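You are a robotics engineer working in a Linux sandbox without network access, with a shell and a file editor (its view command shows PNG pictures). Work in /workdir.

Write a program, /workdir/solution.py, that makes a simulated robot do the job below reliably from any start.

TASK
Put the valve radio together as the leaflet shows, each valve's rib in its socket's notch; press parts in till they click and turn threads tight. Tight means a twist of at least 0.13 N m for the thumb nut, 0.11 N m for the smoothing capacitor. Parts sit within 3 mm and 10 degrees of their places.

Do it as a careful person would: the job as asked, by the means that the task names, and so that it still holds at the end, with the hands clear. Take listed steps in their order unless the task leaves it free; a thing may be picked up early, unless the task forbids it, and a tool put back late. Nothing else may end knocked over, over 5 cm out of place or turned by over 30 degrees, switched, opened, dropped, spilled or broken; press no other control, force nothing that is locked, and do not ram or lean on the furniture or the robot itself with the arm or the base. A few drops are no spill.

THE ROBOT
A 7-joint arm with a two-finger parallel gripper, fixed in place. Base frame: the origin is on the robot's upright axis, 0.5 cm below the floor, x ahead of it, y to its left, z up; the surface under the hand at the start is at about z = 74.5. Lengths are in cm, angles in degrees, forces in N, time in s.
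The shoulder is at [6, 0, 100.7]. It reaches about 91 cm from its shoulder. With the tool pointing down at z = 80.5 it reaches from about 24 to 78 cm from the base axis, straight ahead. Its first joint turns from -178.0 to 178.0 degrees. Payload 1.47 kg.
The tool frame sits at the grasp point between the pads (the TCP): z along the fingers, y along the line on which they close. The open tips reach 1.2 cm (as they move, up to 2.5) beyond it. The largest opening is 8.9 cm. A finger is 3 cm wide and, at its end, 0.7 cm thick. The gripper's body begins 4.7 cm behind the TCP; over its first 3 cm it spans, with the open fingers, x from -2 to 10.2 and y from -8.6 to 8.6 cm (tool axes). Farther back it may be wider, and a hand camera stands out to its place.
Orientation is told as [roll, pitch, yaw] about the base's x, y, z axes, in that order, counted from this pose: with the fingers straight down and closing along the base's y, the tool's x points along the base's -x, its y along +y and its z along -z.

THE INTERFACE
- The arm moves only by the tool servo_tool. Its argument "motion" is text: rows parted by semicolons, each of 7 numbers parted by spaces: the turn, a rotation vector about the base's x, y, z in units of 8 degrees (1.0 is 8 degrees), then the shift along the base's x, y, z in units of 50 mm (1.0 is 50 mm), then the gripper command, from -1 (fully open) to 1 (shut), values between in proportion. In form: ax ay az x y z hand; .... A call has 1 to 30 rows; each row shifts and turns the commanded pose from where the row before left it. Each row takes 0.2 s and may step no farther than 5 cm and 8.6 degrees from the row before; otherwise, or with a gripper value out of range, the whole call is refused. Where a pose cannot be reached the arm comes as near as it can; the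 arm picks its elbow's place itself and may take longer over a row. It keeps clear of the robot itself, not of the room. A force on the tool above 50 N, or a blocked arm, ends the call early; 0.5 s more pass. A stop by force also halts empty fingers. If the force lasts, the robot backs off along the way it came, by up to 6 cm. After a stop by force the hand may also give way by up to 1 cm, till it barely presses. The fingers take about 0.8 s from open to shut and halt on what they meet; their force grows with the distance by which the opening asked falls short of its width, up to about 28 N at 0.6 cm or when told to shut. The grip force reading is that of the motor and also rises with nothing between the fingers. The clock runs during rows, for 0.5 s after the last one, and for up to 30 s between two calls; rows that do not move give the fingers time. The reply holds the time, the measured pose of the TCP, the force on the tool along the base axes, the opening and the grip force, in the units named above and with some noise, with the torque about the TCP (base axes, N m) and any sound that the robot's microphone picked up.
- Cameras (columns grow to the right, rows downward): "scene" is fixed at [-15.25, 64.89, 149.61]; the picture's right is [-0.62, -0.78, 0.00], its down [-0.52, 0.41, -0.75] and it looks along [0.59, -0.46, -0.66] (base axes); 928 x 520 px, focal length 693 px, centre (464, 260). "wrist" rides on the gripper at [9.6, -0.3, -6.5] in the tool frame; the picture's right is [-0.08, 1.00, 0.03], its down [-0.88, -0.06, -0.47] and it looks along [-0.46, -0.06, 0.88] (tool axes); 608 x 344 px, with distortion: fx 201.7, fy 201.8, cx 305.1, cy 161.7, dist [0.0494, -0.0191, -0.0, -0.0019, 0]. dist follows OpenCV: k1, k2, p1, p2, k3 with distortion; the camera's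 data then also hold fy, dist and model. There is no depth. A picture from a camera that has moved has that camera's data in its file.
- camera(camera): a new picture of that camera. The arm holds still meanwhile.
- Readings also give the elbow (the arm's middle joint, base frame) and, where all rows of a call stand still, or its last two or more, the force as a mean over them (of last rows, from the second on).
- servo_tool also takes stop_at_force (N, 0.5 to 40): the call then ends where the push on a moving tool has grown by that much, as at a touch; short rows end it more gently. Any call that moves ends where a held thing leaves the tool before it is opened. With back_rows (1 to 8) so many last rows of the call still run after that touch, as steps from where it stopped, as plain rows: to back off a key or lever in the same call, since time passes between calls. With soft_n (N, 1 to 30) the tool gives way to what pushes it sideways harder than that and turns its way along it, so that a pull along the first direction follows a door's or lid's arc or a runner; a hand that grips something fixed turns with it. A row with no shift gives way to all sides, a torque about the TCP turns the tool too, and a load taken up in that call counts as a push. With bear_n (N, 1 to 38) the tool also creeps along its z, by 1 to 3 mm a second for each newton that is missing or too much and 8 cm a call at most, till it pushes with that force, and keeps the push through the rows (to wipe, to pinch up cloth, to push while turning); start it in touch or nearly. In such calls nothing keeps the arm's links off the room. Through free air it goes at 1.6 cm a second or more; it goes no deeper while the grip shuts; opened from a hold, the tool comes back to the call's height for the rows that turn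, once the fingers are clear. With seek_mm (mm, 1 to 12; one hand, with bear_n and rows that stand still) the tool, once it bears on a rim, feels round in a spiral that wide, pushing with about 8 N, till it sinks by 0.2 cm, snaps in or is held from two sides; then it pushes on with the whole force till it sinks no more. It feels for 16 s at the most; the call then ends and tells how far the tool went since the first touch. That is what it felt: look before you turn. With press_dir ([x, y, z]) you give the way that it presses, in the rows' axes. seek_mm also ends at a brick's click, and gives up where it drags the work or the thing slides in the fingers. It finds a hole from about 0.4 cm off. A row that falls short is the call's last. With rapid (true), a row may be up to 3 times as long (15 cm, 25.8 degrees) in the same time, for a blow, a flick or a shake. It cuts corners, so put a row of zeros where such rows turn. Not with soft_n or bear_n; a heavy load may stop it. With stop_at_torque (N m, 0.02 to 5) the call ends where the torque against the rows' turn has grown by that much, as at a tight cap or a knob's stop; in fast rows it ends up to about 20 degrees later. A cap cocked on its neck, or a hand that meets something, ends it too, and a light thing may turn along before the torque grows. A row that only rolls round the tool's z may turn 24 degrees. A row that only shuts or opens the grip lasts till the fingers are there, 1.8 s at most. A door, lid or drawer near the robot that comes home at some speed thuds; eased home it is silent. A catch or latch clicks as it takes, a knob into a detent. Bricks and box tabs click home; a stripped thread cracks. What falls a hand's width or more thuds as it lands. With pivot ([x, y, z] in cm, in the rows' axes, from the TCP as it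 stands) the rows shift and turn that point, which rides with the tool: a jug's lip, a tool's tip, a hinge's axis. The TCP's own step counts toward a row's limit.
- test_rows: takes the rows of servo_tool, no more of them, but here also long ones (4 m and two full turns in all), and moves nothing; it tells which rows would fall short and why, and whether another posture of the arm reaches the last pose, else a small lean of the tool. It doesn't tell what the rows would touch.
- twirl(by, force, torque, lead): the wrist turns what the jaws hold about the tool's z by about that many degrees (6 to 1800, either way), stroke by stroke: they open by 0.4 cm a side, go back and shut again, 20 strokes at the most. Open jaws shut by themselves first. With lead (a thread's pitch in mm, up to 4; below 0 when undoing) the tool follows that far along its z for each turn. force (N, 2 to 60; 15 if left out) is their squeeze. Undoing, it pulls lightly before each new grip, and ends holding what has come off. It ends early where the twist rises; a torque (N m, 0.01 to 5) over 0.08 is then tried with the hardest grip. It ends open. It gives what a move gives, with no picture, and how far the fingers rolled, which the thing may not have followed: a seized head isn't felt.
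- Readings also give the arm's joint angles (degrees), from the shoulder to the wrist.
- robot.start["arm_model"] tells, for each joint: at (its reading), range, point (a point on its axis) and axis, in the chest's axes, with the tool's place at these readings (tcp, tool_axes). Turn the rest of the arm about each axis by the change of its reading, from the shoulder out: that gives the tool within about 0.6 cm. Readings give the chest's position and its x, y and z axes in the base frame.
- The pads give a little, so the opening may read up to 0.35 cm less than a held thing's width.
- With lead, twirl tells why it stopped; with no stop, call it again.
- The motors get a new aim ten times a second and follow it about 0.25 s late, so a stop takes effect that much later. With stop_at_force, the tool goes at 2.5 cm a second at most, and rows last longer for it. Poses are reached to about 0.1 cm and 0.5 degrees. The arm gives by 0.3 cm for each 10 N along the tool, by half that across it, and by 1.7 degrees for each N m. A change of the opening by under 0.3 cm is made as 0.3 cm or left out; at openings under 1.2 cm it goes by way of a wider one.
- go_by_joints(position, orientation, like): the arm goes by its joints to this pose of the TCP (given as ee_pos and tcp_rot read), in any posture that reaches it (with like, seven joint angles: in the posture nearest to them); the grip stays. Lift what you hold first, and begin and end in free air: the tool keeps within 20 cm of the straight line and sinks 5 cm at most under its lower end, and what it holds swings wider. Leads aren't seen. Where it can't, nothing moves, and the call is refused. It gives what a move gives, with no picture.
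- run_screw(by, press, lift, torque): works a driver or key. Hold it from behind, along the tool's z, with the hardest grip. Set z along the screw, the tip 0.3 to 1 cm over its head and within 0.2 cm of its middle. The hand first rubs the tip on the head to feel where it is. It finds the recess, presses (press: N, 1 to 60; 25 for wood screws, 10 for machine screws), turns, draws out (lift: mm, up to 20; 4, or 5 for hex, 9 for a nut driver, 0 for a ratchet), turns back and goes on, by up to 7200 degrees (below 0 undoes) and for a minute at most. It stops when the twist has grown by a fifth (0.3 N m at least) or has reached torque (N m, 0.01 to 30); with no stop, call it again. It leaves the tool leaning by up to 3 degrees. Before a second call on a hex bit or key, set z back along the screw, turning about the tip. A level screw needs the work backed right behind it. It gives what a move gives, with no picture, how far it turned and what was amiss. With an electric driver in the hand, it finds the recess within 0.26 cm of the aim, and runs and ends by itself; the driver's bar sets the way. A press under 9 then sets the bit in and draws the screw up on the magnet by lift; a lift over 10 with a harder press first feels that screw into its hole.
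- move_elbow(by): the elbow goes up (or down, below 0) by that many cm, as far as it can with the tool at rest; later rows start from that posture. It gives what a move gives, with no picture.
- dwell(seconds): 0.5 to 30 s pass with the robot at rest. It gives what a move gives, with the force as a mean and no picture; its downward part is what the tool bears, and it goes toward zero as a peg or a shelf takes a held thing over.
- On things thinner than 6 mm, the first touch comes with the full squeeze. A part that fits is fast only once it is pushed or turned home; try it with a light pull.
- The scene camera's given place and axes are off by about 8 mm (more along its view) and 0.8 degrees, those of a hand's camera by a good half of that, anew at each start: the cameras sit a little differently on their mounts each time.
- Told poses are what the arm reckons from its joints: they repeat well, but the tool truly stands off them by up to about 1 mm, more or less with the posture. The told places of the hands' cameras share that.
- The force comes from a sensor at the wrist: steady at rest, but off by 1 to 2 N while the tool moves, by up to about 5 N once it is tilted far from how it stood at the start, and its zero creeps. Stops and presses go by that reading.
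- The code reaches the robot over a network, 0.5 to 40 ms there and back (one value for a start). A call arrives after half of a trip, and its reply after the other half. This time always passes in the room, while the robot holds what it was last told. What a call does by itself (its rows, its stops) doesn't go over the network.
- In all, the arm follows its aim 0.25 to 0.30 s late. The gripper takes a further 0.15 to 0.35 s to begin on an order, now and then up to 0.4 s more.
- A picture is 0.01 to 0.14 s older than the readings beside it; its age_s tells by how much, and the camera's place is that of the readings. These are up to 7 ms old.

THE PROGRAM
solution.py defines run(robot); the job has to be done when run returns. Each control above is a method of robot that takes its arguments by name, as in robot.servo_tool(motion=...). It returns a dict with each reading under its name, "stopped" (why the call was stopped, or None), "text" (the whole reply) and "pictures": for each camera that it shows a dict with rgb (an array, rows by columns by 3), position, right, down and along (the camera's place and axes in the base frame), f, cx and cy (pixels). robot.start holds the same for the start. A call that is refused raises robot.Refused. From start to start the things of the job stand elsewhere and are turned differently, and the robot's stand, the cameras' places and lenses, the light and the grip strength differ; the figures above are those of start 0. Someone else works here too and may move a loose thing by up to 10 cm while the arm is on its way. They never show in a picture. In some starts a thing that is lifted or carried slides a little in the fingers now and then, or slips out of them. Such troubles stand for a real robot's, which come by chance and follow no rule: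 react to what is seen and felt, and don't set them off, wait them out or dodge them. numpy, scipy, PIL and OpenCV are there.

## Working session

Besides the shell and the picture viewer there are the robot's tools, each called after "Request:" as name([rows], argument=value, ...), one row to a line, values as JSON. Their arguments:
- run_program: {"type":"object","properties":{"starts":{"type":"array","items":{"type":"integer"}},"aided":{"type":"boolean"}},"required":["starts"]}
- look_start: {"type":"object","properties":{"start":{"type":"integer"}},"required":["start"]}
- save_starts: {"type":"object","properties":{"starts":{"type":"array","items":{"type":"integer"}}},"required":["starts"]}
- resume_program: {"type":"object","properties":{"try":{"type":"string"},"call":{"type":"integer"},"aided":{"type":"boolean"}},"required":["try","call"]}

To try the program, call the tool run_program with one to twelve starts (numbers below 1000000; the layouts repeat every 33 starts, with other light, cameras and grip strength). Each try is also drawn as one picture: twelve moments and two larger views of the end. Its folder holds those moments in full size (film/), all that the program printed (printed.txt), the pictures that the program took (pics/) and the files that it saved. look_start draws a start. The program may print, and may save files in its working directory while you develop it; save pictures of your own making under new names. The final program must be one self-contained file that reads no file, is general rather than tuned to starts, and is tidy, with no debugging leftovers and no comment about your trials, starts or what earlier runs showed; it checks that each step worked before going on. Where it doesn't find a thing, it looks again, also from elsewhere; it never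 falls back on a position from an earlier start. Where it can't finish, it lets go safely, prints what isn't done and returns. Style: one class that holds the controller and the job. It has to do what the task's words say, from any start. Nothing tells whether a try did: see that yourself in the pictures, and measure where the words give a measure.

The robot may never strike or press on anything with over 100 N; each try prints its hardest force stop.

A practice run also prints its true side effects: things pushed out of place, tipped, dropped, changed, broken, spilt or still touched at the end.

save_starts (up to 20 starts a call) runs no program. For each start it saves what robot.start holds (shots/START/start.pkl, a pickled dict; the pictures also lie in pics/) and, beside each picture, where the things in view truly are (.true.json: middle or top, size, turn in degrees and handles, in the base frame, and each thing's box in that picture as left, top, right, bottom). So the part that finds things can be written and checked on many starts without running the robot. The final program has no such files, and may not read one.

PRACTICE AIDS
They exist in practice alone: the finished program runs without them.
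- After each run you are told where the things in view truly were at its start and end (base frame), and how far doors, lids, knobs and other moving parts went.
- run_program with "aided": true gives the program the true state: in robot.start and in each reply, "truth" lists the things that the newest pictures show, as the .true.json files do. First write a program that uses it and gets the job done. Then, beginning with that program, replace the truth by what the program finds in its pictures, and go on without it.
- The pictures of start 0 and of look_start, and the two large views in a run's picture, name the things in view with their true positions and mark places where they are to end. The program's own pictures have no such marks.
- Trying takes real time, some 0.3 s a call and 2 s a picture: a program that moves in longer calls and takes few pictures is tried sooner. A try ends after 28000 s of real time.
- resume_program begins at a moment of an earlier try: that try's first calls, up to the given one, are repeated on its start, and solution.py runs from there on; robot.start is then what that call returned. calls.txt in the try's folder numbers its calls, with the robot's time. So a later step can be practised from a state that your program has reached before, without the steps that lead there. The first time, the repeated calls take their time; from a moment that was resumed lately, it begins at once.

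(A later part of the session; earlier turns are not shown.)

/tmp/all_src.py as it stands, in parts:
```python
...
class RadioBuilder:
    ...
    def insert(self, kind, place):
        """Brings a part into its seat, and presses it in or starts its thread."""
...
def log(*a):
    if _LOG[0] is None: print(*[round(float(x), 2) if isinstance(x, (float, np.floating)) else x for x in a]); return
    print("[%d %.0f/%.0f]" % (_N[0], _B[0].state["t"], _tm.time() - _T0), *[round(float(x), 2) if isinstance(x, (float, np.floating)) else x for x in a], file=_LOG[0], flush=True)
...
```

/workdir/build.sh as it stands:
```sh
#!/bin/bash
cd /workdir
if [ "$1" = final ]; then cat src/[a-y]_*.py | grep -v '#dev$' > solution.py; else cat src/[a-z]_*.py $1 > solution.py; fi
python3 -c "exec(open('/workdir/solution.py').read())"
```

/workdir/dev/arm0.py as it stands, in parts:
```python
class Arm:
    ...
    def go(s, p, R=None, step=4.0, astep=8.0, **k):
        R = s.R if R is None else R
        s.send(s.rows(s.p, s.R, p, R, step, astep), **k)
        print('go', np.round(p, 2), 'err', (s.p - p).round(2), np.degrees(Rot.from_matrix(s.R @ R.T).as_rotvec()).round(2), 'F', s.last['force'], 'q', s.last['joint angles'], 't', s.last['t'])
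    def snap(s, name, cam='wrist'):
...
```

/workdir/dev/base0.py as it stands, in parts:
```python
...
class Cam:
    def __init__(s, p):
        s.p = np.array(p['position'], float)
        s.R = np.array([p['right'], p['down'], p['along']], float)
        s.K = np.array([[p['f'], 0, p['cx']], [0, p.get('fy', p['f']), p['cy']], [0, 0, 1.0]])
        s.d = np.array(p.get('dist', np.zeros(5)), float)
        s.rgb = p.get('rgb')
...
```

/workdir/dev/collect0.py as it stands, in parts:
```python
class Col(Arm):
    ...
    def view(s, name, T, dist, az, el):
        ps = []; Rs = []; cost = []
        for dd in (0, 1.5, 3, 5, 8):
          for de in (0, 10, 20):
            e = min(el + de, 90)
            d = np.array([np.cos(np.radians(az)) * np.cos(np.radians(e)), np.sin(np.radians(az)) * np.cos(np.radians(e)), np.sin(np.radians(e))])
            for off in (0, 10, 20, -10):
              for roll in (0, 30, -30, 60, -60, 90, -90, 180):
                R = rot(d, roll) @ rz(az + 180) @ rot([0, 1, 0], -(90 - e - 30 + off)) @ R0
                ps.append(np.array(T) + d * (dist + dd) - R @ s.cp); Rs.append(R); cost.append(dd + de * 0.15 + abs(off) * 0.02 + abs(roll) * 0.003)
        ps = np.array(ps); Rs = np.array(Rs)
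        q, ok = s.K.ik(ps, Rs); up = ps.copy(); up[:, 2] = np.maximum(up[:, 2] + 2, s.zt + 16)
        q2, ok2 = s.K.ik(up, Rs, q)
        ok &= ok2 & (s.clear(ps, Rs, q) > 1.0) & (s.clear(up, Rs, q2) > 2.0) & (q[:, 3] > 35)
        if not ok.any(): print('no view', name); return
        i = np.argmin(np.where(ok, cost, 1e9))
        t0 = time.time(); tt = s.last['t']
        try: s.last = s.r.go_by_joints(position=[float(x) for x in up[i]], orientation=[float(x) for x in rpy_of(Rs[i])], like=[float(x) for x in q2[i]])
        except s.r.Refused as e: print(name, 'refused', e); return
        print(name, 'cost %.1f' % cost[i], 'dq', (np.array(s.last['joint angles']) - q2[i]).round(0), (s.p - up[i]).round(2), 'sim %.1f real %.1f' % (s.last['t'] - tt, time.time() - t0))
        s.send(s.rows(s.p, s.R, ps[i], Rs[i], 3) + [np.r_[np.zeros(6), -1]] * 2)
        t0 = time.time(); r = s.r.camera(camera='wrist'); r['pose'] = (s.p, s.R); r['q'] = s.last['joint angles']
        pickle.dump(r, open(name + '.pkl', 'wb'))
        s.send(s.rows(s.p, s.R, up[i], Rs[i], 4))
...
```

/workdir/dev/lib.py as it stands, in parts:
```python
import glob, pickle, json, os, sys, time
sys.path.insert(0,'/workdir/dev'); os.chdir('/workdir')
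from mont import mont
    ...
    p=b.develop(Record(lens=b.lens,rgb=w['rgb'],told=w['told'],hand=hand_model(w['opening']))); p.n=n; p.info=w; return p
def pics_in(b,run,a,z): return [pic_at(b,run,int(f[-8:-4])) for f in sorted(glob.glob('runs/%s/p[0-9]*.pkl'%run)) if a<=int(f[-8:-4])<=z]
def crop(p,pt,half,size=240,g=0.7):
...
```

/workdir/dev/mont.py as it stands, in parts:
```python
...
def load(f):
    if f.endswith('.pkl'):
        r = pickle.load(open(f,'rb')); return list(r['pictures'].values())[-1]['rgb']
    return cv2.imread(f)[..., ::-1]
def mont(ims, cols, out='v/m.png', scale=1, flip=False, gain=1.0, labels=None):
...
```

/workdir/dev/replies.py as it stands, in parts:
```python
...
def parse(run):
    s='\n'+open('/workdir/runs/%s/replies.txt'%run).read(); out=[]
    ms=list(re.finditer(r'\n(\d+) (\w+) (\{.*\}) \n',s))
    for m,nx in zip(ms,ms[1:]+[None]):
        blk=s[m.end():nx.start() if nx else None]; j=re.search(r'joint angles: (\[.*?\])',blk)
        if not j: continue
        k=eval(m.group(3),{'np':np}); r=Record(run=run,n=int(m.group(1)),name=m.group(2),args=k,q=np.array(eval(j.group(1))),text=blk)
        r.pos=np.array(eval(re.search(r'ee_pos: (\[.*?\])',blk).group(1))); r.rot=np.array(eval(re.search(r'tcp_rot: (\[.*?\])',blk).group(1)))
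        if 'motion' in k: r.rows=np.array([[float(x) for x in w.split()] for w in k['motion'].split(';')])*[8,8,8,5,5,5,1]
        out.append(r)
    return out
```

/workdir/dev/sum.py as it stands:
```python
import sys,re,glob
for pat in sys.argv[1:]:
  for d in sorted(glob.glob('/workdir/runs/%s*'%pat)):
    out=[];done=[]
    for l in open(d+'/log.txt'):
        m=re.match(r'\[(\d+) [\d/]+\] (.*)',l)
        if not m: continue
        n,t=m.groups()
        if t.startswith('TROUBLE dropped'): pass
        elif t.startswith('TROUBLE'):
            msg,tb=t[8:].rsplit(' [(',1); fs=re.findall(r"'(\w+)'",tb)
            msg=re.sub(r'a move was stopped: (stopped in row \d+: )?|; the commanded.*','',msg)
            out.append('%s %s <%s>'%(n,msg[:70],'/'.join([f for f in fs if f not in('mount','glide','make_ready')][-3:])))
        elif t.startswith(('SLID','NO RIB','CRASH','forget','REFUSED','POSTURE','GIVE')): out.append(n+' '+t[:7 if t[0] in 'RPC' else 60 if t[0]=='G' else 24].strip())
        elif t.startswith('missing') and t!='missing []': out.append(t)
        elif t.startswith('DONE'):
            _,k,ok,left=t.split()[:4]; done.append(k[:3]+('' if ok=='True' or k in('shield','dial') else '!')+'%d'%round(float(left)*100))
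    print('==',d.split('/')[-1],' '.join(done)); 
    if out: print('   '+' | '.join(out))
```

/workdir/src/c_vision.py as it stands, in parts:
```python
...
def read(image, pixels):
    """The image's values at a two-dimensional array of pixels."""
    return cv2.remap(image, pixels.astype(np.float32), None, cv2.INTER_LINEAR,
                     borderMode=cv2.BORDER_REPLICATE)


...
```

Request:
run_program(starts=[204,208,209,210,211,212,213,214,215,216,217,218], aided=true)

```text
start 204: the program ran to its end; ended at 1963 s after 1085 calls; force stops 0; side effects: none; picture: runs/029_start204/film.png
truly, at the start (base frame, cm): radio chassis middle [40.1, 14.7, 77.9], turned -84.0 degrees; round shield middle [21.8, 51.5, 76.5], turned -117.0 degrees; round shield middle [50.0, 62.0, 76.5], turned -95.0 degrees; dial plate middle [56.2, -23.8, 74.8], turned -169.0 degrees; grey radio valve middle [61.3, 20.3, 74.6], turned 33.0 degrees; grey radio valve middle [30.4, 61.8, 74.6], turned 125.0 degrees; red radio valve middle [54.8, 45.1, 74.7], turned -35.0 degrees; gold radio valve middle [23.5, 21.1, 74.9], turned 157.0 degrees; clear radio valve middle [37.8, 41.9, 75.0], turned 160.0 degrees; square coil can middle [60.0, 37.5, 74.8], turned 29.0 degrees; cream knob middle [27.4, 42.9, 74.2], turned 167.0 degrees; thumb nut middle [28.3, 35.1, 73.9], turned -132.0 degrees; square coil can middle [59.9, 56.0, 74.8], turned 157.0 degrees; cream knob middle [61.9, 13.3, 74.2], turned -79.0 degrees; thumb nut middle [57.3, 4.3, 73.9], turned -170.0 degrees; smoothing capacitor middle [63.7, -12.2, 74.7], turned -142.0 degrees
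truly, at the end (base frame, cm): radio chassis middle [40.1, 14.6, 77.9], turned -84.0 degrees; round shield middle [45.1, 29.3, 80.4], turned -120.0 degrees; round shield middle [45.8, 23.1, 80.4], turned -159.0 degrees; dial plate middle [33.8, 17.9, 80.7], turned -84.0 degrees; grey radio valve middle [45.0, 29.3, 80.0], turned -82.0 degrees; grey radio valve middle [45.7, 23.2, 80.0], turned -86.0 degrees; red radio valve middle [46.4, 17.0, 80.5], turned -87.0 degrees; gold radio valve middle [47.1, 10.9, 80.9], turned -87.0 degrees; clear radio valve middle [41.4, 1.8, 81.3], turned -84.0 degrees; square coil can middle [39.4, 25.6, 80.1], turned 6.0 degrees; cream knob middle [34.4, 11.3, 82.0], turned 146.0 degrees; thumb nut middle [34.9, 6.8, 81.5], turned 58.0 degrees; square coil can middle [40.1, 19.5, 80.1], turned 96.0 degrees; cream knob middle [33.1, 24.4, 82.0], turned -43.0 degrees; thumb nut middle [32.6, 29.0, 81.5], turned 171.0 degrees; smoothing capacitor middle [40.7, 13.4, 80.5], turned 107.0 degrees
real 2135 cpu 99

start 208: the program ran to its end; ended at 2021 s after 1104 calls; force stops 0; side effects: none; picture: runs/029_start208/film.png
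truly, at the start (base frame, cm): radio chassis middle [49.3, -29.0, 79.5], turned -128.0 degrees; round shield middle [46.4, -9.9, 78.1], turned -48.0 degrees; round shield middle [72.5, -5.1, 78.1], turned 165.0 degrees; dial plate middle [27.6, -60.4, 76.4], turned -30.0 degrees; grey radio valve middle [59.8, -5.5, 76.2], turned 67.0 degrees; grey radio valve middle [75.9, -10.8, 76.1], turned 151.0 degrees; red radio valve middle [78.8, 9.8, 76.3], turned 42.0 degrees; gold radio valve middle [70.5, -26.8, 76.5], turned -110.0 degrees; clear radio valve middle [87.8, -12.8, 76.6], turned 109.0 degrees; square coil can middle [66.4, -11.8, 76.4], turned -178.0 degrees; cream knob middle [81.3, -0.3, 75.9], turned 8.0 degrees; thumb nut middle [28.4, -49.7, 75.5], turned -38.0 degrees; square coil can middle [64.5, -0.8, 76.4], turned 157.0 degrees; cream knob middle [74.1, 2.2, 75.9], turned 76.0 degrees; thumb nut middle [33.2, -26.8, 75.5], turned 168.0 degrees; smoothing capacitor middle [29.3, -30.7, 76.3], turned 117.0 degrees
truly, at the end (base frame, cm): radio chassis middle [49.3, -29.0, 79.5], turned -128.0 degrees; round shield middle [63.0, -21.9, 81.9], turned -36.0 degrees; round shield middle [59.2, -26.8, 81.9], turned 117.0 degrees; dial plate middle [47.0, -22.3, 82.3], turned -128.0 degrees; grey radio valve middle [59.2, -26.7, 81.6], turned -131.0 degrees; red radio valve middle [55.5, -31.6, 82.1], turned -127.0 degrees; gold radio valve middle [51.8, -36.5, 82.4], turned -131.0 degrees; clear radio valve middle [41.5, -39.2, 82.9], turned -129.0 degrees; square coil can middle [56.4, -20.6, 81.7], turned 52.0 degrees; cream knob middle [43.0, -27.5, 83.6], turned -100.0 degrees; thumb nut middle [53.8, -13.5, 83.1], turned 65.0 degrees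; square coil can middle [52.6, -25.5, 81.7], turned 52.0 degrees; cream knob middle [51.0, -17.1, 83.6], turned 49.0 degrees; thumb nut middle [40.2, -31.1, 83.1], turned 59.0 degrees; smoothing capacitor middle [48.9, -30.3, 82.1], turned -66.0 degrees; voltage link middle [45.6, -34.6, 80.5], turned -128.0 degrees
real 2176 cpu 111

start 209: the program ran to its end; ended at 2283 s after 1297 calls; force stops 0; side effects: none; picture: runs/029_start209/film.png
truly, at the start (base frame, cm): radio chassis middle [37.7, 18.6, 79.4], turned -88.0 degrees; round shield middle [43.6, 66.0, 78.1], turned 137.0 degrees; round shield middle [29.3, 62.6, 78.1], turned -81.0 degrees; dial plate middle [41.6, -22.5, 76.4], turned 17.0 degrees; grey radio valve middle [54.7, 33.1, 77.7], turned -38.0 degrees; grey radio valve middle [63.1, 46.3, 76.1], turned 96.0 degrees; red radio valve middle [58.6, 39.8, 76.2], turned 71.0 degrees; gold radio valve middle [55.2, 61.7, 76.4], turned 130.0 degrees; clear radio valve middle [42.6, 41.6, 76.5], turned -83.0 degrees; square coil can middle [49.7, 50.8, 76.3], turned -169.0 degrees; cream knob middle [33.7, -15.4, 75.8], turned -95.0 degrees; thumb nut middle [34.0, 42.7, 75.5], turned -92.0 degrees; square coil can middle [39.6, 54.3, 76.3], turned -92.0 degrees; cream knob middle [32.1, -7.4, 75.8], turned -2.0 degrees; thumb nut middle [34.9, 52.3, 75.5], turned 109.0 degrees; smoothing capacitor middle [56.2, 21.6, 76.2], turned 87.0 degrees
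truly, at the end (base frame, cm): radio chassis middle [37.7, 18.6, 79.4], turned -88.0 degrees; round shield middle [43.9, 26.7, 81.9], turned 49.0 degrees; round shield middle [43.7, 32.8, 81.9], turned -68.0 degrees; dial plate middle [31.7, 22.2, 82.2], turned -88.0 degrees; grey radio valve middle [43.6, 32.8, 81.5], turned -91.0 degrees; grey radio valve middle [43.8, 26.7, 81.5], turned -90.0 degrees; red radio valve middle [44.1, 20.6, 82.0], turned -89.0 degrees; gold radio valve middle [44.4, 14.5, 82.4], turned -91.0 degrees; clear radio valve middle [38.2, 5.8, 82.9], turned -88.0 degrees; square coil can middle [37.8, 29.5, 81.7], turned -88.0 degrees; cream knob middle [31.9, 15.7, 83.6], turned -62.0 degrees; thumb nut middle [31.2, 33.3, 83.0], turned 105.0 degrees; square coil can middle [38.0, 23.4, 81.7], turned 2.0 degrees; cream knob middle [31.4, 28.7, 83.6], turned 50.0 degrees; thumb nut middle [32.1, 11.1, 83.0], turned -58.0 degrees; smoothing capacitor middle [38.2, 17.3, 82.1], turned 11.0 degrees
real 2369 cpu 134

start 210: the program ran to its end; ended at 1945 s after 1047 calls; force stops 0; side effects: none; picture: runs/029_start210/film.png
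truly, at the start (base frame, cm): radio chassis middle [37.8, -1.7, 79.1], turned -93.0 degrees; round shield middle [49.1, 32.1, 77.8], turned -161.0 degrees; round shield middle [68.9, 18.1, 77.8], turned -33.0 degrees; dial plate middle [36.6, -40.8, 76.0], turned -13.0 degrees; grey radio valve middle [54.0, 21.0, 75.7], turned -36.0 degrees; grey radio valve middle [37.9, 32.7, 75.7], turned 0.0 degrees; red radio valve middle [63.1, 21.6, 75.9], turned -10.0 degrees; gold radio valve middle [41.6, 22.3, 76.1], turned 11.0 degrees; clear radio valve middle [60.8, 11.9, 76.1], turned -7.0 degrees; square coil can middle [46.0, 39.4, 76.0], turned 158.0 degrees; cream knob middle [42.8, 30.0, 75.4], turned -15.0 degrees; thumb nut middle [32.9, 20.5, 75.1], turned 174.0 degrees; square coil can middle [64.1, 38.2, 76.0], turned -127.0 degrees; cream knob middle [60.5, -22.7, 75.4], turned 90.0 degrees; thumb nut middle [61.4, -8.3, 75.1], turned 131.0 degrees; smoothing capacitor middle [57.7, 0.5, 75.9], turned -95.0 degrees
truly, at the end (base frame, cm): radio chassis middle [37.8, -1.7, 79.1], turned -93.0 degrees; round shield middle [44.9, 6.0, 81.7], turned -154.0 degrees; round shield middle [45.3, 12.4, 81.7], turned -106.0 degrees; dial plate middle [31.9, 2.6, 82.1], turned -93.0 degrees; red radio valve middle [44.6, -0.3, 81.9], turned -96.0 degrees; gold radio valve middle [44.3, -6.7, 82.3], turned -93.0 degrees; clear radio valve middle [37.0, -15.1, 82.7], turned -93.0 degrees; square coil can middle [38.6, 3.2, 81.5], turned -93.0 degrees; cream knob middle [31.5, -4.2, 83.5], turned -68.0 degrees; thumb nut middle [31.2, -8.9, 82.9], turned -164.0 degrees; square coil can middle [38.9, 9.6, 81.5], turned 88.0 degrees; cream knob middle [32.2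, 9.3, 83.5], turned -123.0 degrees; thumb nut middle [32.5, 14.1, 82.9], turned -1.0 degrees; smoothing capacitor middle [38.2, -3.2, 81.9], turned 125.0 degrees; voltage link middle [37.9, -8.7, 80.2], turned 86.0 degrees; cartridge fuse middle [30.5, -14.8, 79.7], turned -93.0 degrees
real 2125 cpu 95

start 211: the program ran to its end; ended at 1857 s after 1050 calls; force stops 0; side effects: none; picture: runs/029_start211/film.png
truly, at the start (base frame, cm): radio chassis middle [42.2, 11.3, 79.2], turned -94.0 degrees; round shield middle [50.6, 32.9, 77.8], turned -51.0 degrees; round shield middle [43.2, 49.9, 77.8], turned 141.0 degrees; dial plate middle [43.0, -28.1, 75.9], turned 1.0 degrees; grey radio valve middle [52.8, 42.5, 75.8], turned -165.0 degrees; grey radio valve middle [62.8, 14.8, 75.8], turned 100.0 degrees; red radio valve middle [71.4, 32.2, 75.9], turned -88.0 degrees; gold radio valve middle [66.6, 54.7, 76.1], turned -35.0 degrees; clear radio valve middle [62.5, 25.2, 76.2], turned -18.0 degrees; square coil can middle [62.5, 39.9, 76.0], turned -159.0 degrees; cream knob middle [54.7, 52.9, 75.4], turned -122.0 degrees; thumb nut middle [28.1, 10.8, 75.1], turned 73.0 degrees; square coil can middle [34.9, 34.6, 76.0], turned -38.0 degrees; cream knob middle [46.9, 57.9, 75.4], turned 81.0 degrees; thumb nut middle [41.6, -40.4, 75.1], turned 163.0 degrees; smoothing capacitor middle [56.1, -9.2, 75.9], turned 48.0 degrees
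truly, at the end (base frame, cm): radio chassis middle [42.2, 11.2, 79.2], turned -94.0 degrees; round shield middle [50.0, 25.2, 81.7], turned -105.0 degrees; round shield middle [49.5, 18.9, 81.7], turned 106.0 degrees; dial plate middle [36.4, 15.7, 82.1], turned -94.0 degrees; grey radio valve middle [49.4, 18.9, 81.4], turned -93.0 degrees; grey radio valve middle [49.8, 25.3, 81.5], turned -99.0 degrees; red radio valve middle [49.0, 12.6, 81.9], turned -94.0 degrees; gold radio valve middle [48.6, 6.2, 82.3], turned -94.0 degrees; clear radio valve middle [41.3, -2.0, 82.8], turned -93.0 degrees; square coil can middle [43.0, 16.2, 81.5], turned -4.0 degrees; cream knob middle [36.8, 22.4, 83.5], turned 123.0 degrees; thumb nut middle [35.5, 4.2, 82.9], turned 54.0 degrees; square coil can middle [43.5, 22.5, 81.5], turned -4.0 degrees; cream knob middle [35.9, 8.9, 83.5], turned 69.0 degrees; thumb nut middle [37.2, 27.1, 82.9], turned 109.0 degrees; smoothing capacitor middle [42.6, 9.8, 81.9], turned 57.0 degrees
real 2056 cpu 94

start 212: the program ran to its end; ended at 1818 s after 1008 calls; force stops 0; side effects: none; picture: runs/029_start212/film.png
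truly, at the start (base frame, cm): radio chassis middle [46.5, 21.2, 79.0], turned -67.0 degrees; round shield middle [25.9, 48.4, 77.7], turned -139.0 degrees; round shield middle [42.2, 46.4, 77.7], turned -157.0 degrees; dial plate middle [68.7, -7.6, 76.1], turned 47.0 degrees; grey radio valve middle [26.8, 25.0, 75.8], turned 108.0 degrees; grey radio valve middle [60.0, 30.3, 75.8], turned 176.0 degrees; red radio valve middle [28.7, 40.4, 75.9], turned -167.0 degrees; gold radio valve middle [14.1, 50.6, 76.1], turned 64.0 degrees; clear radio valve middle [17.5, 42.9, 76.2], turned 63.0 degrees; square coil can middle [22.1, 37.4, 76.0], turned 30.0 degrees; cream knob middle [51.0, -6.8, 75.5], turned 23.0 degrees; thumb nut middle [54.6, -13.3, 75.2], turned -95.0 degrees; square coil can middle [50.0, 63.5, 76.0], turned 44.0 degrees; cream knob middle [31.7, 59.8, 75.5], turned 108.0 degrees; thumb nut middle [38.9, 58.3, 75.2], turned 104.0 degrees; smoothing capacitor middle [76.3, 9.9, 75.9], turned -70.0 degrees
truly, at the end (base frame, cm): radio chassis middle [46.5, 21.2, 79.0], turned -67.0 degrees; round shield middle [49.4, 30.8, 81.5], turned -146.0 degrees; round shield middle [47.0, 36.4, 81.5], turned -164.0 degrees; dial plate middle [39.8, 22.4, 81.8], turned -67.0 degrees; red radio valve middle [51.7, 25.3, 81.6], turned -68.0 degrees; gold radio valve middle [54.1, 19.8, 81.9], turned -65.0 degrees; clear radio valve middle [51.5, 9.7, 82.4], turned -66.0 degrees; square coil can middle [42.8, 31.2, 81.3], turned 23.0 degrees; cream knob middle [37.2, 28.2, 83.1], turned 57.0 degrees; thumb nut middle [35.4, 32.4, 82.6], turned 117.0 degrees; square coil can middle [45.1, 25.7, 81.3], turned 113.0 degrees; cream knob middle [42.2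, 16.5, 83.1], turned 41.0 degrees; thumb nut middle [44.0, 12.4, 82.6], turned -125.0 degrees; smoothing capacitor middle [47.5, 20.2, 81.6], turned 93.0 degrees; voltage link middle [49.6, 15.4, 80.0], turned -67.0 degrees; cartridge fuse middle [45.9, 7.1, 79.6], turned 113.0 degrees
real 1987 cpu 90

start 213: the program ran to its end; ended at 1884 s after 1052 calls; force stops 0; side effects: none; picture: runs/029_start213/film.png
truly, at the start (base frame, cm): radio chassis middle [44.4, 21.3, 78.7], turned -76.0 degrees; round shield middle [54.8, 49.8, 77.3], turned 3.0 degrees; round shield middle [33.8, 58.5, 77.3], turned -174.0 degrees; dial plate middle [48.5, -13.7, 75.5], turned 18.0 degrees; grey radio valve middle [56.6, 42.0, 75.4], turned 8.0 degrees; grey radio valve middle [59.9, 33.7, 75.3], turned 2.0 degrees; red radio valve middle [39.9, 52.5, 75.5], turned 123.0 degrees; gold radio valve middle [30.2, 42.9, 75.7], turned 175.0 degrees; clear radio valve middle [45.9, 46.0, 75.8], turned 89.0 degrees; square coil can middle [27.5, 68.0, 75.6], turned -77.0 degrees; cream knob middle [43.7, -3.7, 75.0], turned -59.0 degrees; thumb nut middle [61.4, 56.9, 74.7], turned -60.0 degrees; square coil can middle [27.8, 57.3, 75.6], turned 87.0 degrees; cream knob middle [37.5, 44.4, 75.0], turned 117.0 degrees; thumb nut middle [35.1, -3.5, 74.7], turned -102.0 degrees; smoothing capacitor middle [59.3, 23.6, 75.5], turned -88.0 degrees
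truly, at the end (base frame, cm): radio chassis middle [44.4, 21.3, 78.7], turned -76.0 degrees; round shield middle [47.2, 36.6, 81.2], turned -54.0 degrees; round shield middle [48.7, 30.6, 81.2], turned 151.0 degrees; dial plate middle [37.5, 23.6, 81.5], turned -76.0 degrees; red radio valve middle [50.3, 24.6, 81.3], turned -75.0 degrees; gold radio valve middle [51.9, 18.6, 81.7], turned -74.0 degrees; clear radio valve middle [47.6, 8.7, 82.2], turned -72.0 degrees; square coil can middle [43.6, 26.1, 81.0], turned 15.0 degrees; cream knob middle [35.9, 29.9, 82.9], turned -36.0 degrees; thumb nut middle [40.4, 12.6, 82.4], turned 173.0 degrees; square coil can middle [42.1, 32.1, 81.0], turned 104.0 degrees; cream knob middle [39.2, 17.1, 82.9], turned 20.0 degrees; thumb nut middle [34.8, 34.4, 82.4], turned -41.0 degrees; smoothing capacitor middle [45.2, 20.1, 81.4], turned -159.0 degrees; voltage link middle [46.5, 14.8, 79.7], turned 104.0 degrees; cartridge fuse middle [41.4, 7.0, 79.2], turned -76.0 degrees
real 2047 cpu 98

start 214: the program ran to its end; ended at 1987 s after 1087 calls; force stops 0; side effects: none; picture: runs/029_start214/film.png
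truly, at the start (base frame, cm): radio chassis middle [42.9, 3.3, 78.0], turned -102.0 degrees; round shield middle [64.1, 25.9, 76.6], turned -100.0 degrees; round shield middle [38.3, 49.6, 76.6], turned 32.0 degrees; dial plate middle [47.2, -41.7, 74.8], turned -13.0 degrees; grey radio valve middle [60.0, 13.6, 74.6], turned -147.0 degrees; grey radio valve middle [76.7, 16.3, 74.6], turned -91.0 degrees; red radio valve middle [45.6, 28.0, 74.7], turned -18.0 degrees; gold radio valve middle [29.6, 6.2, 74.9], turned -10.0 degrees; clear radio valve middle [54.8, 26.3, 75.0], turned 6.0 degrees; square coil can middle [51.1, 37.4, 74.8], turned -19.0 degrees; cream knob middle [27.3, -14.2, 74.3], turned 74.0 degrees; thumb nut middle [58.5, 34.1, 73.9], turned 29.0 degrees; square coil can middle [63.5, 42.5, 74.8], turned -6.0 degrees; cream knob middle [54.6, -9.6, 74.3], turned -146.0 degrees; thumb nut middle [42.8, 34.5, 73.9], turned 176.0 degrees; smoothing capacitor middle [52.7, -21.6, 74.7], turned -114.0 degrees
truly, at the end (base frame, cm): radio chassis middle [42.9, 3.3, 78.0], turned -102.0 degrees; round shield middle [52.4, 15.8, 80.5], turned -82.0 degrees; round shield middle [51.1, 9.7, 80.5], turned -50.0 degrees; dial plate middle [37.8, 8.3, 80.8], turned -102.0 degrees; red radio valve middle [49.7, 3.6, 80.6], turned -103.0 degrees; gold radio valve middle [48.4, -2.5, 81.0], turned -102.0 degrees; clear radio valve middle [40.1, -9.5, 81.5], turned -104.0 degrees; square coil can middle [45.7, 14.1, 80.3], turned -12.0 degrees; cream knob middle [39.1, 14.9, 82.2], turned 91.0 degrees; thumb nut middle [35.4, -2.7, 81.7], turned -62.0 degrees; square coil can middle [44.4, 8.0, 80.3], turned -12.0 degrees; cream knob middle [36.3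, 1.9, 82.2], turned 131.0 degrees; thumb nut middle [40.1, 19.5, 81.7], turned 75.0 degrees; smoothing capacitor middle [43.0, 1.8, 80.7], turned -115.0 degrees; voltage link middle [41.9, -3.5, 79.0], turned -103.0 degrees; cartridge fuse middle [33.8, -8.3, 78.5], turned -102.0 degrees
real 2115 cpu 106

start 215: the program ran to its end; ended at 1977 s after 1116 calls; force stops 0; side effects: none; picture: runs/029_start215/film.png
truly, at the start (base frame, cm): radio chassis middle [33.1, 33.1, 77.7], turned -55.0 degrees; round shield middle [4.1, 69.5, 76.4], turned -154.0 degrees; round shield middle [0.8, 57.4, 76.4], turned 144.0 degrees; dial plate middle [58.3, 8.4, 74.6], turned 36.0 degrees; grey radio valve middle [27.1, 63.2, 74.3], turned -131.0 degrees; grey radio valve middle [35.9, 64.1, 74.3], turned -116.0 degrees; red radio valve middle [17.1, 57.8, 74.5], turned -105.0 degrees; gold radio valve middle [41.5, 50.4, 74.7], turned -177.0 degrees; clear radio valve middle [35.6, 76.6, 74.8], turned 100.0 degrees; square coil can middle [16.4, 71.1, 74.6], turned 114.0 degrees; cream knob middle [9.2, 46.3, 74.1], turned 55.0 degrees; thumb nut middle [50.6, 39.8, 73.7], turned 100.0 degrees; square coil can middle [16.6, 49.8, 74.6], turned 127.0 degrees; cream knob middle [11.6, 55.5, 74.1], turned 100.0 degrees; thumb nut middle [54.0, -4.5, 73.7], turned -174.0 degrees; smoothing capacitor middle [64.7, 27.8, 74.5], turned 121.0 degrees
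truly, at the end (base frame, cm): radio chassis middle [33.1, 33.1, 77.7], turned -55.0 degrees; round shield middle [34.0, 43.5, 80.3], turned -149.0 degrees; round shield middle [30.5, 48.5, 80.3], turned 129.0 degrees; dial plate middle [26.0, 32.9, 80.6], turned -55.0 degrees; grey radio valve middle [33.9, 43.4, 79.9], turned -55.0 degrees; grey radio valve middle [30.4, 48.5, 79.9], turned -56.0 degrees; red radio valve middle [37.5, 38.3, 80.4], turned -56.0 degrees; gold radio valve middle [41.1, 33.2, 80.8], turned -55.0 degrees; clear radio valve middle [40.6, 22.4, 81.3], turned -56.0 degrees; square coil can middle [30.7, 37.4, 80.0], turned 35.0 degrees; cream knob middle [22.2, 38.3, 82.0], turned 62.0 degrees; thumb nut middle [32.4, 23.6, 81.4], turned -114.0 degrees; square coil can middle [27.2, 42.5, 80.0], turned 35.0 degrees; cream knob middle [29.7, 27.4, 82.0], turned 106.0 degrees; thumb nut middle [19.5, 42.1, 81.4], turned 37.0 degrees; smoothing capacitor middle [34.3, 32.3, 80.4], turned -137.0 degrees
real 2152 cpu 102

start 216: the program ran to its end; ended at 1141 s after 746 calls; force stops 0; side effects: none; picture: runs/029_start216/film.png
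truly, at the start (base frame, cm): radio chassis middle [47.8, -11.1, 79.3], turned -85.0 degrees; round shield middle [37.6, 16.0, 77.9], turned -142.0 degrees; round shield middle [71.5, 1.2, 77.9], turned 19.0 degrees; dial plate middle [48.8, -48.3, 76.2], turned 11.0 degrees; grey radio valve middle [72.5, 22.9, 76.0], turned -105.0 degrees; grey radio valve middle [62.6, 16.2, 75.9], turned 180.0 degrees; red radio valve middle [39.5, 32.4, 76.1], turned -79.0 degrees; gold radio valve middle [68.2, -7.9, 76.3], turned -42.0 degrees; clear radio valve middle [51.2, 28.4, 76.4], turned 11.0 degrees; square coil can middle [37.9, 26.2, 76.2], turned 110.0 degrees; cream knob middle [45.4, 16.0, 75.6], turned -139.0 degrees; thumb nut middle [60.4, -15.3, 75.3], turned -65.0 degrees; square coil can middle [56.8, 15.0, 76.2], turned 74.0 degrees; cream knob middle [49.4, 19.4, 75.6], turned -171.0 degrees; thumb nut middle [68.8, -35.5, 75.3], turned 30.0 degrees; smoothing capacitor middle [66.1, -26.2, 76.1], turned -119.0 degrees
truly, at the end (base frame, cm): radio chassis middle [47.8, -11.1, 79.3], turned -85.0 degrees; round shield middle [53.0, 3.6, 81.8], turned 134.0 degrees; round shield middle [67.7, 14.8, 76.6], turned 61.0 degrees; dial plate middle [48.8, -48.3, 76.2], turned 11.0 degrees; grey radio valve middle [53.5, -2.6, 81.4], turned -87.0 degrees; red radio valve middle [54.1, -8.8, 81.9], turned -85.0 degrees; gold radio valve middle [54.7, -14.9, 82.3], turned -85.0 degrees; clear radio valve middle [48.9, -24.0, 82.8], turned -80.0 degrees; square coil can middle [37.9, 26.2, 76.2], turned 110.0 degrees; cream knob middle [45.4, 16.0, 75.6], turned -139.0 degrees; thumb nut middle [60.4, -15.3, 75.3], turned -65.0 degrees; square coil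 can middle [56.8, 15.0, 76.2], turned 74.0 degrees; cream knob middle [49.4, 19.4, 75.6], turned -171.0 degrees; thumb nut middle [68.8, -35.5, 75.3], turned 30.0 degrees; smoothing capacitor middle [66.1, -26.2, 76.1], turned -119.0 degrees; voltage link middle [70.9, -19.4, 76.0], turned -10.0 degrees
Stopped, as the shield was not found. Not done: shield, can, can, capacitor, fuse, plug, dial, nut, nut, knob, knob
real 1154 cpu 116

start 217: the program ran to its end; ended at 1786 s after 1086 calls; force stops 0; side effects: none; picture: runs/029_start217/film.png
truly, at the start (base frame, cm): radio chassis middle [40.7, 14.8, 78.4], turned -87.0 degrees; round shield middle [26.6, 60.1, 77.0], turned 164.0 degrees; round shield middle [54.9, 33.2, 77.0], turned -133.0 degrees; dial plate middle [45.9, -26.6, 75.0], turned -179.0 degrees; grey radio valve middle [23.3, 42.3, 74.9], turned -91.0 degrees; grey radio valve middle [35.1, 53.0, 74.9], turned -78.0 degrees; red radio valve middle [43.2, 46.5, 75.0], turned 2.0 degrees; gold radio valve middle [51.4, 47.9, 75.2], turned 129.0 degrees; clear radio valve middle [33.1, 43.6, 75.3], turned 57.0 degrees; square coil can middle [47.0, 57.4, 75.1], turned -57.0 degrees; cream knob middle [26.9, 18.5, 74.5], turned 168.0 degrees; thumb nut middle [27.0, 3.7, 74.2], turned -137.0 degrees; square coil can middle [24.9, 28.8, 75.1], turned -68.0 degrees; cream knob middle [57.5, 60.0, 74.5], turned 93.0 degrees; thumb nut middle [27.5, -1.2, 74.2], turned 118.0 degrees; smoothing capacitor middle [58.3, 7.4, 75.0], turned -58.0 degrees
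truly, at the end (base frame, cm): radio chassis middle [40.7, 14.8, 78.4], turned -87.0 degrees; round shield middle [47.3, 23.5, 81.1], turned 154.0 degrees; round shield middle [46.9, 30.1, 81.1], turned -79.0 degrees; dial plate middle [46.1, -26.6, 75.0], turned -179.0 degrees; red radio valve middle [47.6, 16.9, 81.2], turned -88.0 degrees; gold radio valve middle [47.9, 10.4, 81.6], turned -90.0 degrees; clear radio valve middle [41.3, 1.0, 82.1], turned -87.0 degrees; square coil can middle [41.0, 19.9, 80.9], turned 93.0 degrees; cream knob middle [26.9, 18.5, 74.5], turned 168.0 degrees; thumb nut middle [27.0, 3.7, 74.2], turned -137.0 degrees; cream knob middle [57.5, 60.0, 74.5], turned 93.0 degrees; thumb nut middle [27.5, -1.2, 74.2], turned 118.0 degrees; smoothing capacitor middle [41.3, 13.4, 81.3], turned -1.0 degrees; voltage link middle [56.1, 19.7, 74.9], turned 14.0 degrees; cartridge fuse middle [56.4, -21.1, 74.1], turned -145.0 degrees; dial rest middle [46.6, -26.6, 74.2], turned 20.0 degrees
Stopped, as the fingers met something beside the fuse. Not done: fuse, plug, dial, nut, nut, knob, knob
real 1706 cpu 105

start 218: the program ran to its end; ended at 1916 s after 1070 calls; force stops 0; side effects: none; picture: runs/029_start218/film.png
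truly, at the start (base frame, cm): radio chassis middle [36.8, -19.2, 78.7], turned -92.0 degrees; round shield middle [40.4, 20.8, 77.3], turned -121.0 degrees; round shield middle [57.1, 0.4, 77.3], turned 46.0 degrees; dial plate middle [35.4, -60.9, 75.5], turned -26.0 degrees; grey radio valve middle [27.8, 28.9, 75.2], turned 62.0 degrees; grey radio valve middle [23.3, 6.9, 75.2], turned 55.0 degrees; red radio valve middle [51.3, 8.5, 75.3], turned -7.0 degrees; gold radio valve middle [55.3, -10.1, 75.6], turned -85.0 degrees; clear radio valve middle [59.7, 20.0, 75.7], turned 166.0 degrees; square coil can middle [41.2, 8.6, 75.4], turned -46.0 degrees; cream knob middle [33.5, 5.8, 74.9], turned -72.0 degrees; thumb nut middle [22.7, -26.2, 74.5], turned 23.0 degrees; square coil can middle [51.4, 19.7, 75.4], turned -79.0 degrees; cream knob middle [27.7, 16.4, 74.9], turned 36.0 degrees; thumb nut middle [24.5, -47.9, 74.5], turned -108.0 degrees; smoothing capacitor middle [52.7, -23.5, 75.3], turned 145.0 degrees
truly, at the end (base frame, cm): radio chassis middle [36.8, -19.2, 78.7], turned -92.0 degrees; round shield middle [44.0, -11.1, 81.3], turned -153.0 degrees; round shield middle [44.2, -4.7, 81.3], turned 50.0 degrees; dial plate middle [30.7, -14.9, 81.7], turned -92.0 degrees; red radio valve middle [43.7, -17.6, 81.4], turned -95.0 degrees; gold radio valve middle [43.5, -24.1, 81.8], turned -91.0 degrees; clear radio valve middle [36.3, -32.8, 82.3], turned -91.0 degrees; square coil can middle [37.7, -7.7, 81.1], turned -92.0 degrees; cream knob middle [30.9, -8.0, 83.1], turned -123.0 degrees; thumb nut middle [30.2, -26.7, 82.5], turned -61.0 degrees; square coil can middle [37.5, -14.1, 81.1], turned 178.0 degrees; cream knob middle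 [30.4, -21.8, 83.1], turned 4.0 degrees; thumb nut middle [31.1, -3.1, 82.5], turned -152.0 degrees; smoothing capacitor middle [37.2, -20.6, 81.5], turned -155.0 degrees; voltage link middle [37.0, -26.3, 79.8], turned -92.0 degrees; cartridge fuse middle [29.6, -32.6, 79.3], turned 88.0 degrees
solution.py:662: RuntimeWarning: invalid value encountered in divide
  yield paint, heights[rim].mean(), np.float32(patch / patch.sum() - ring / ring.sum()), weight
real 2080 cpu 103
```

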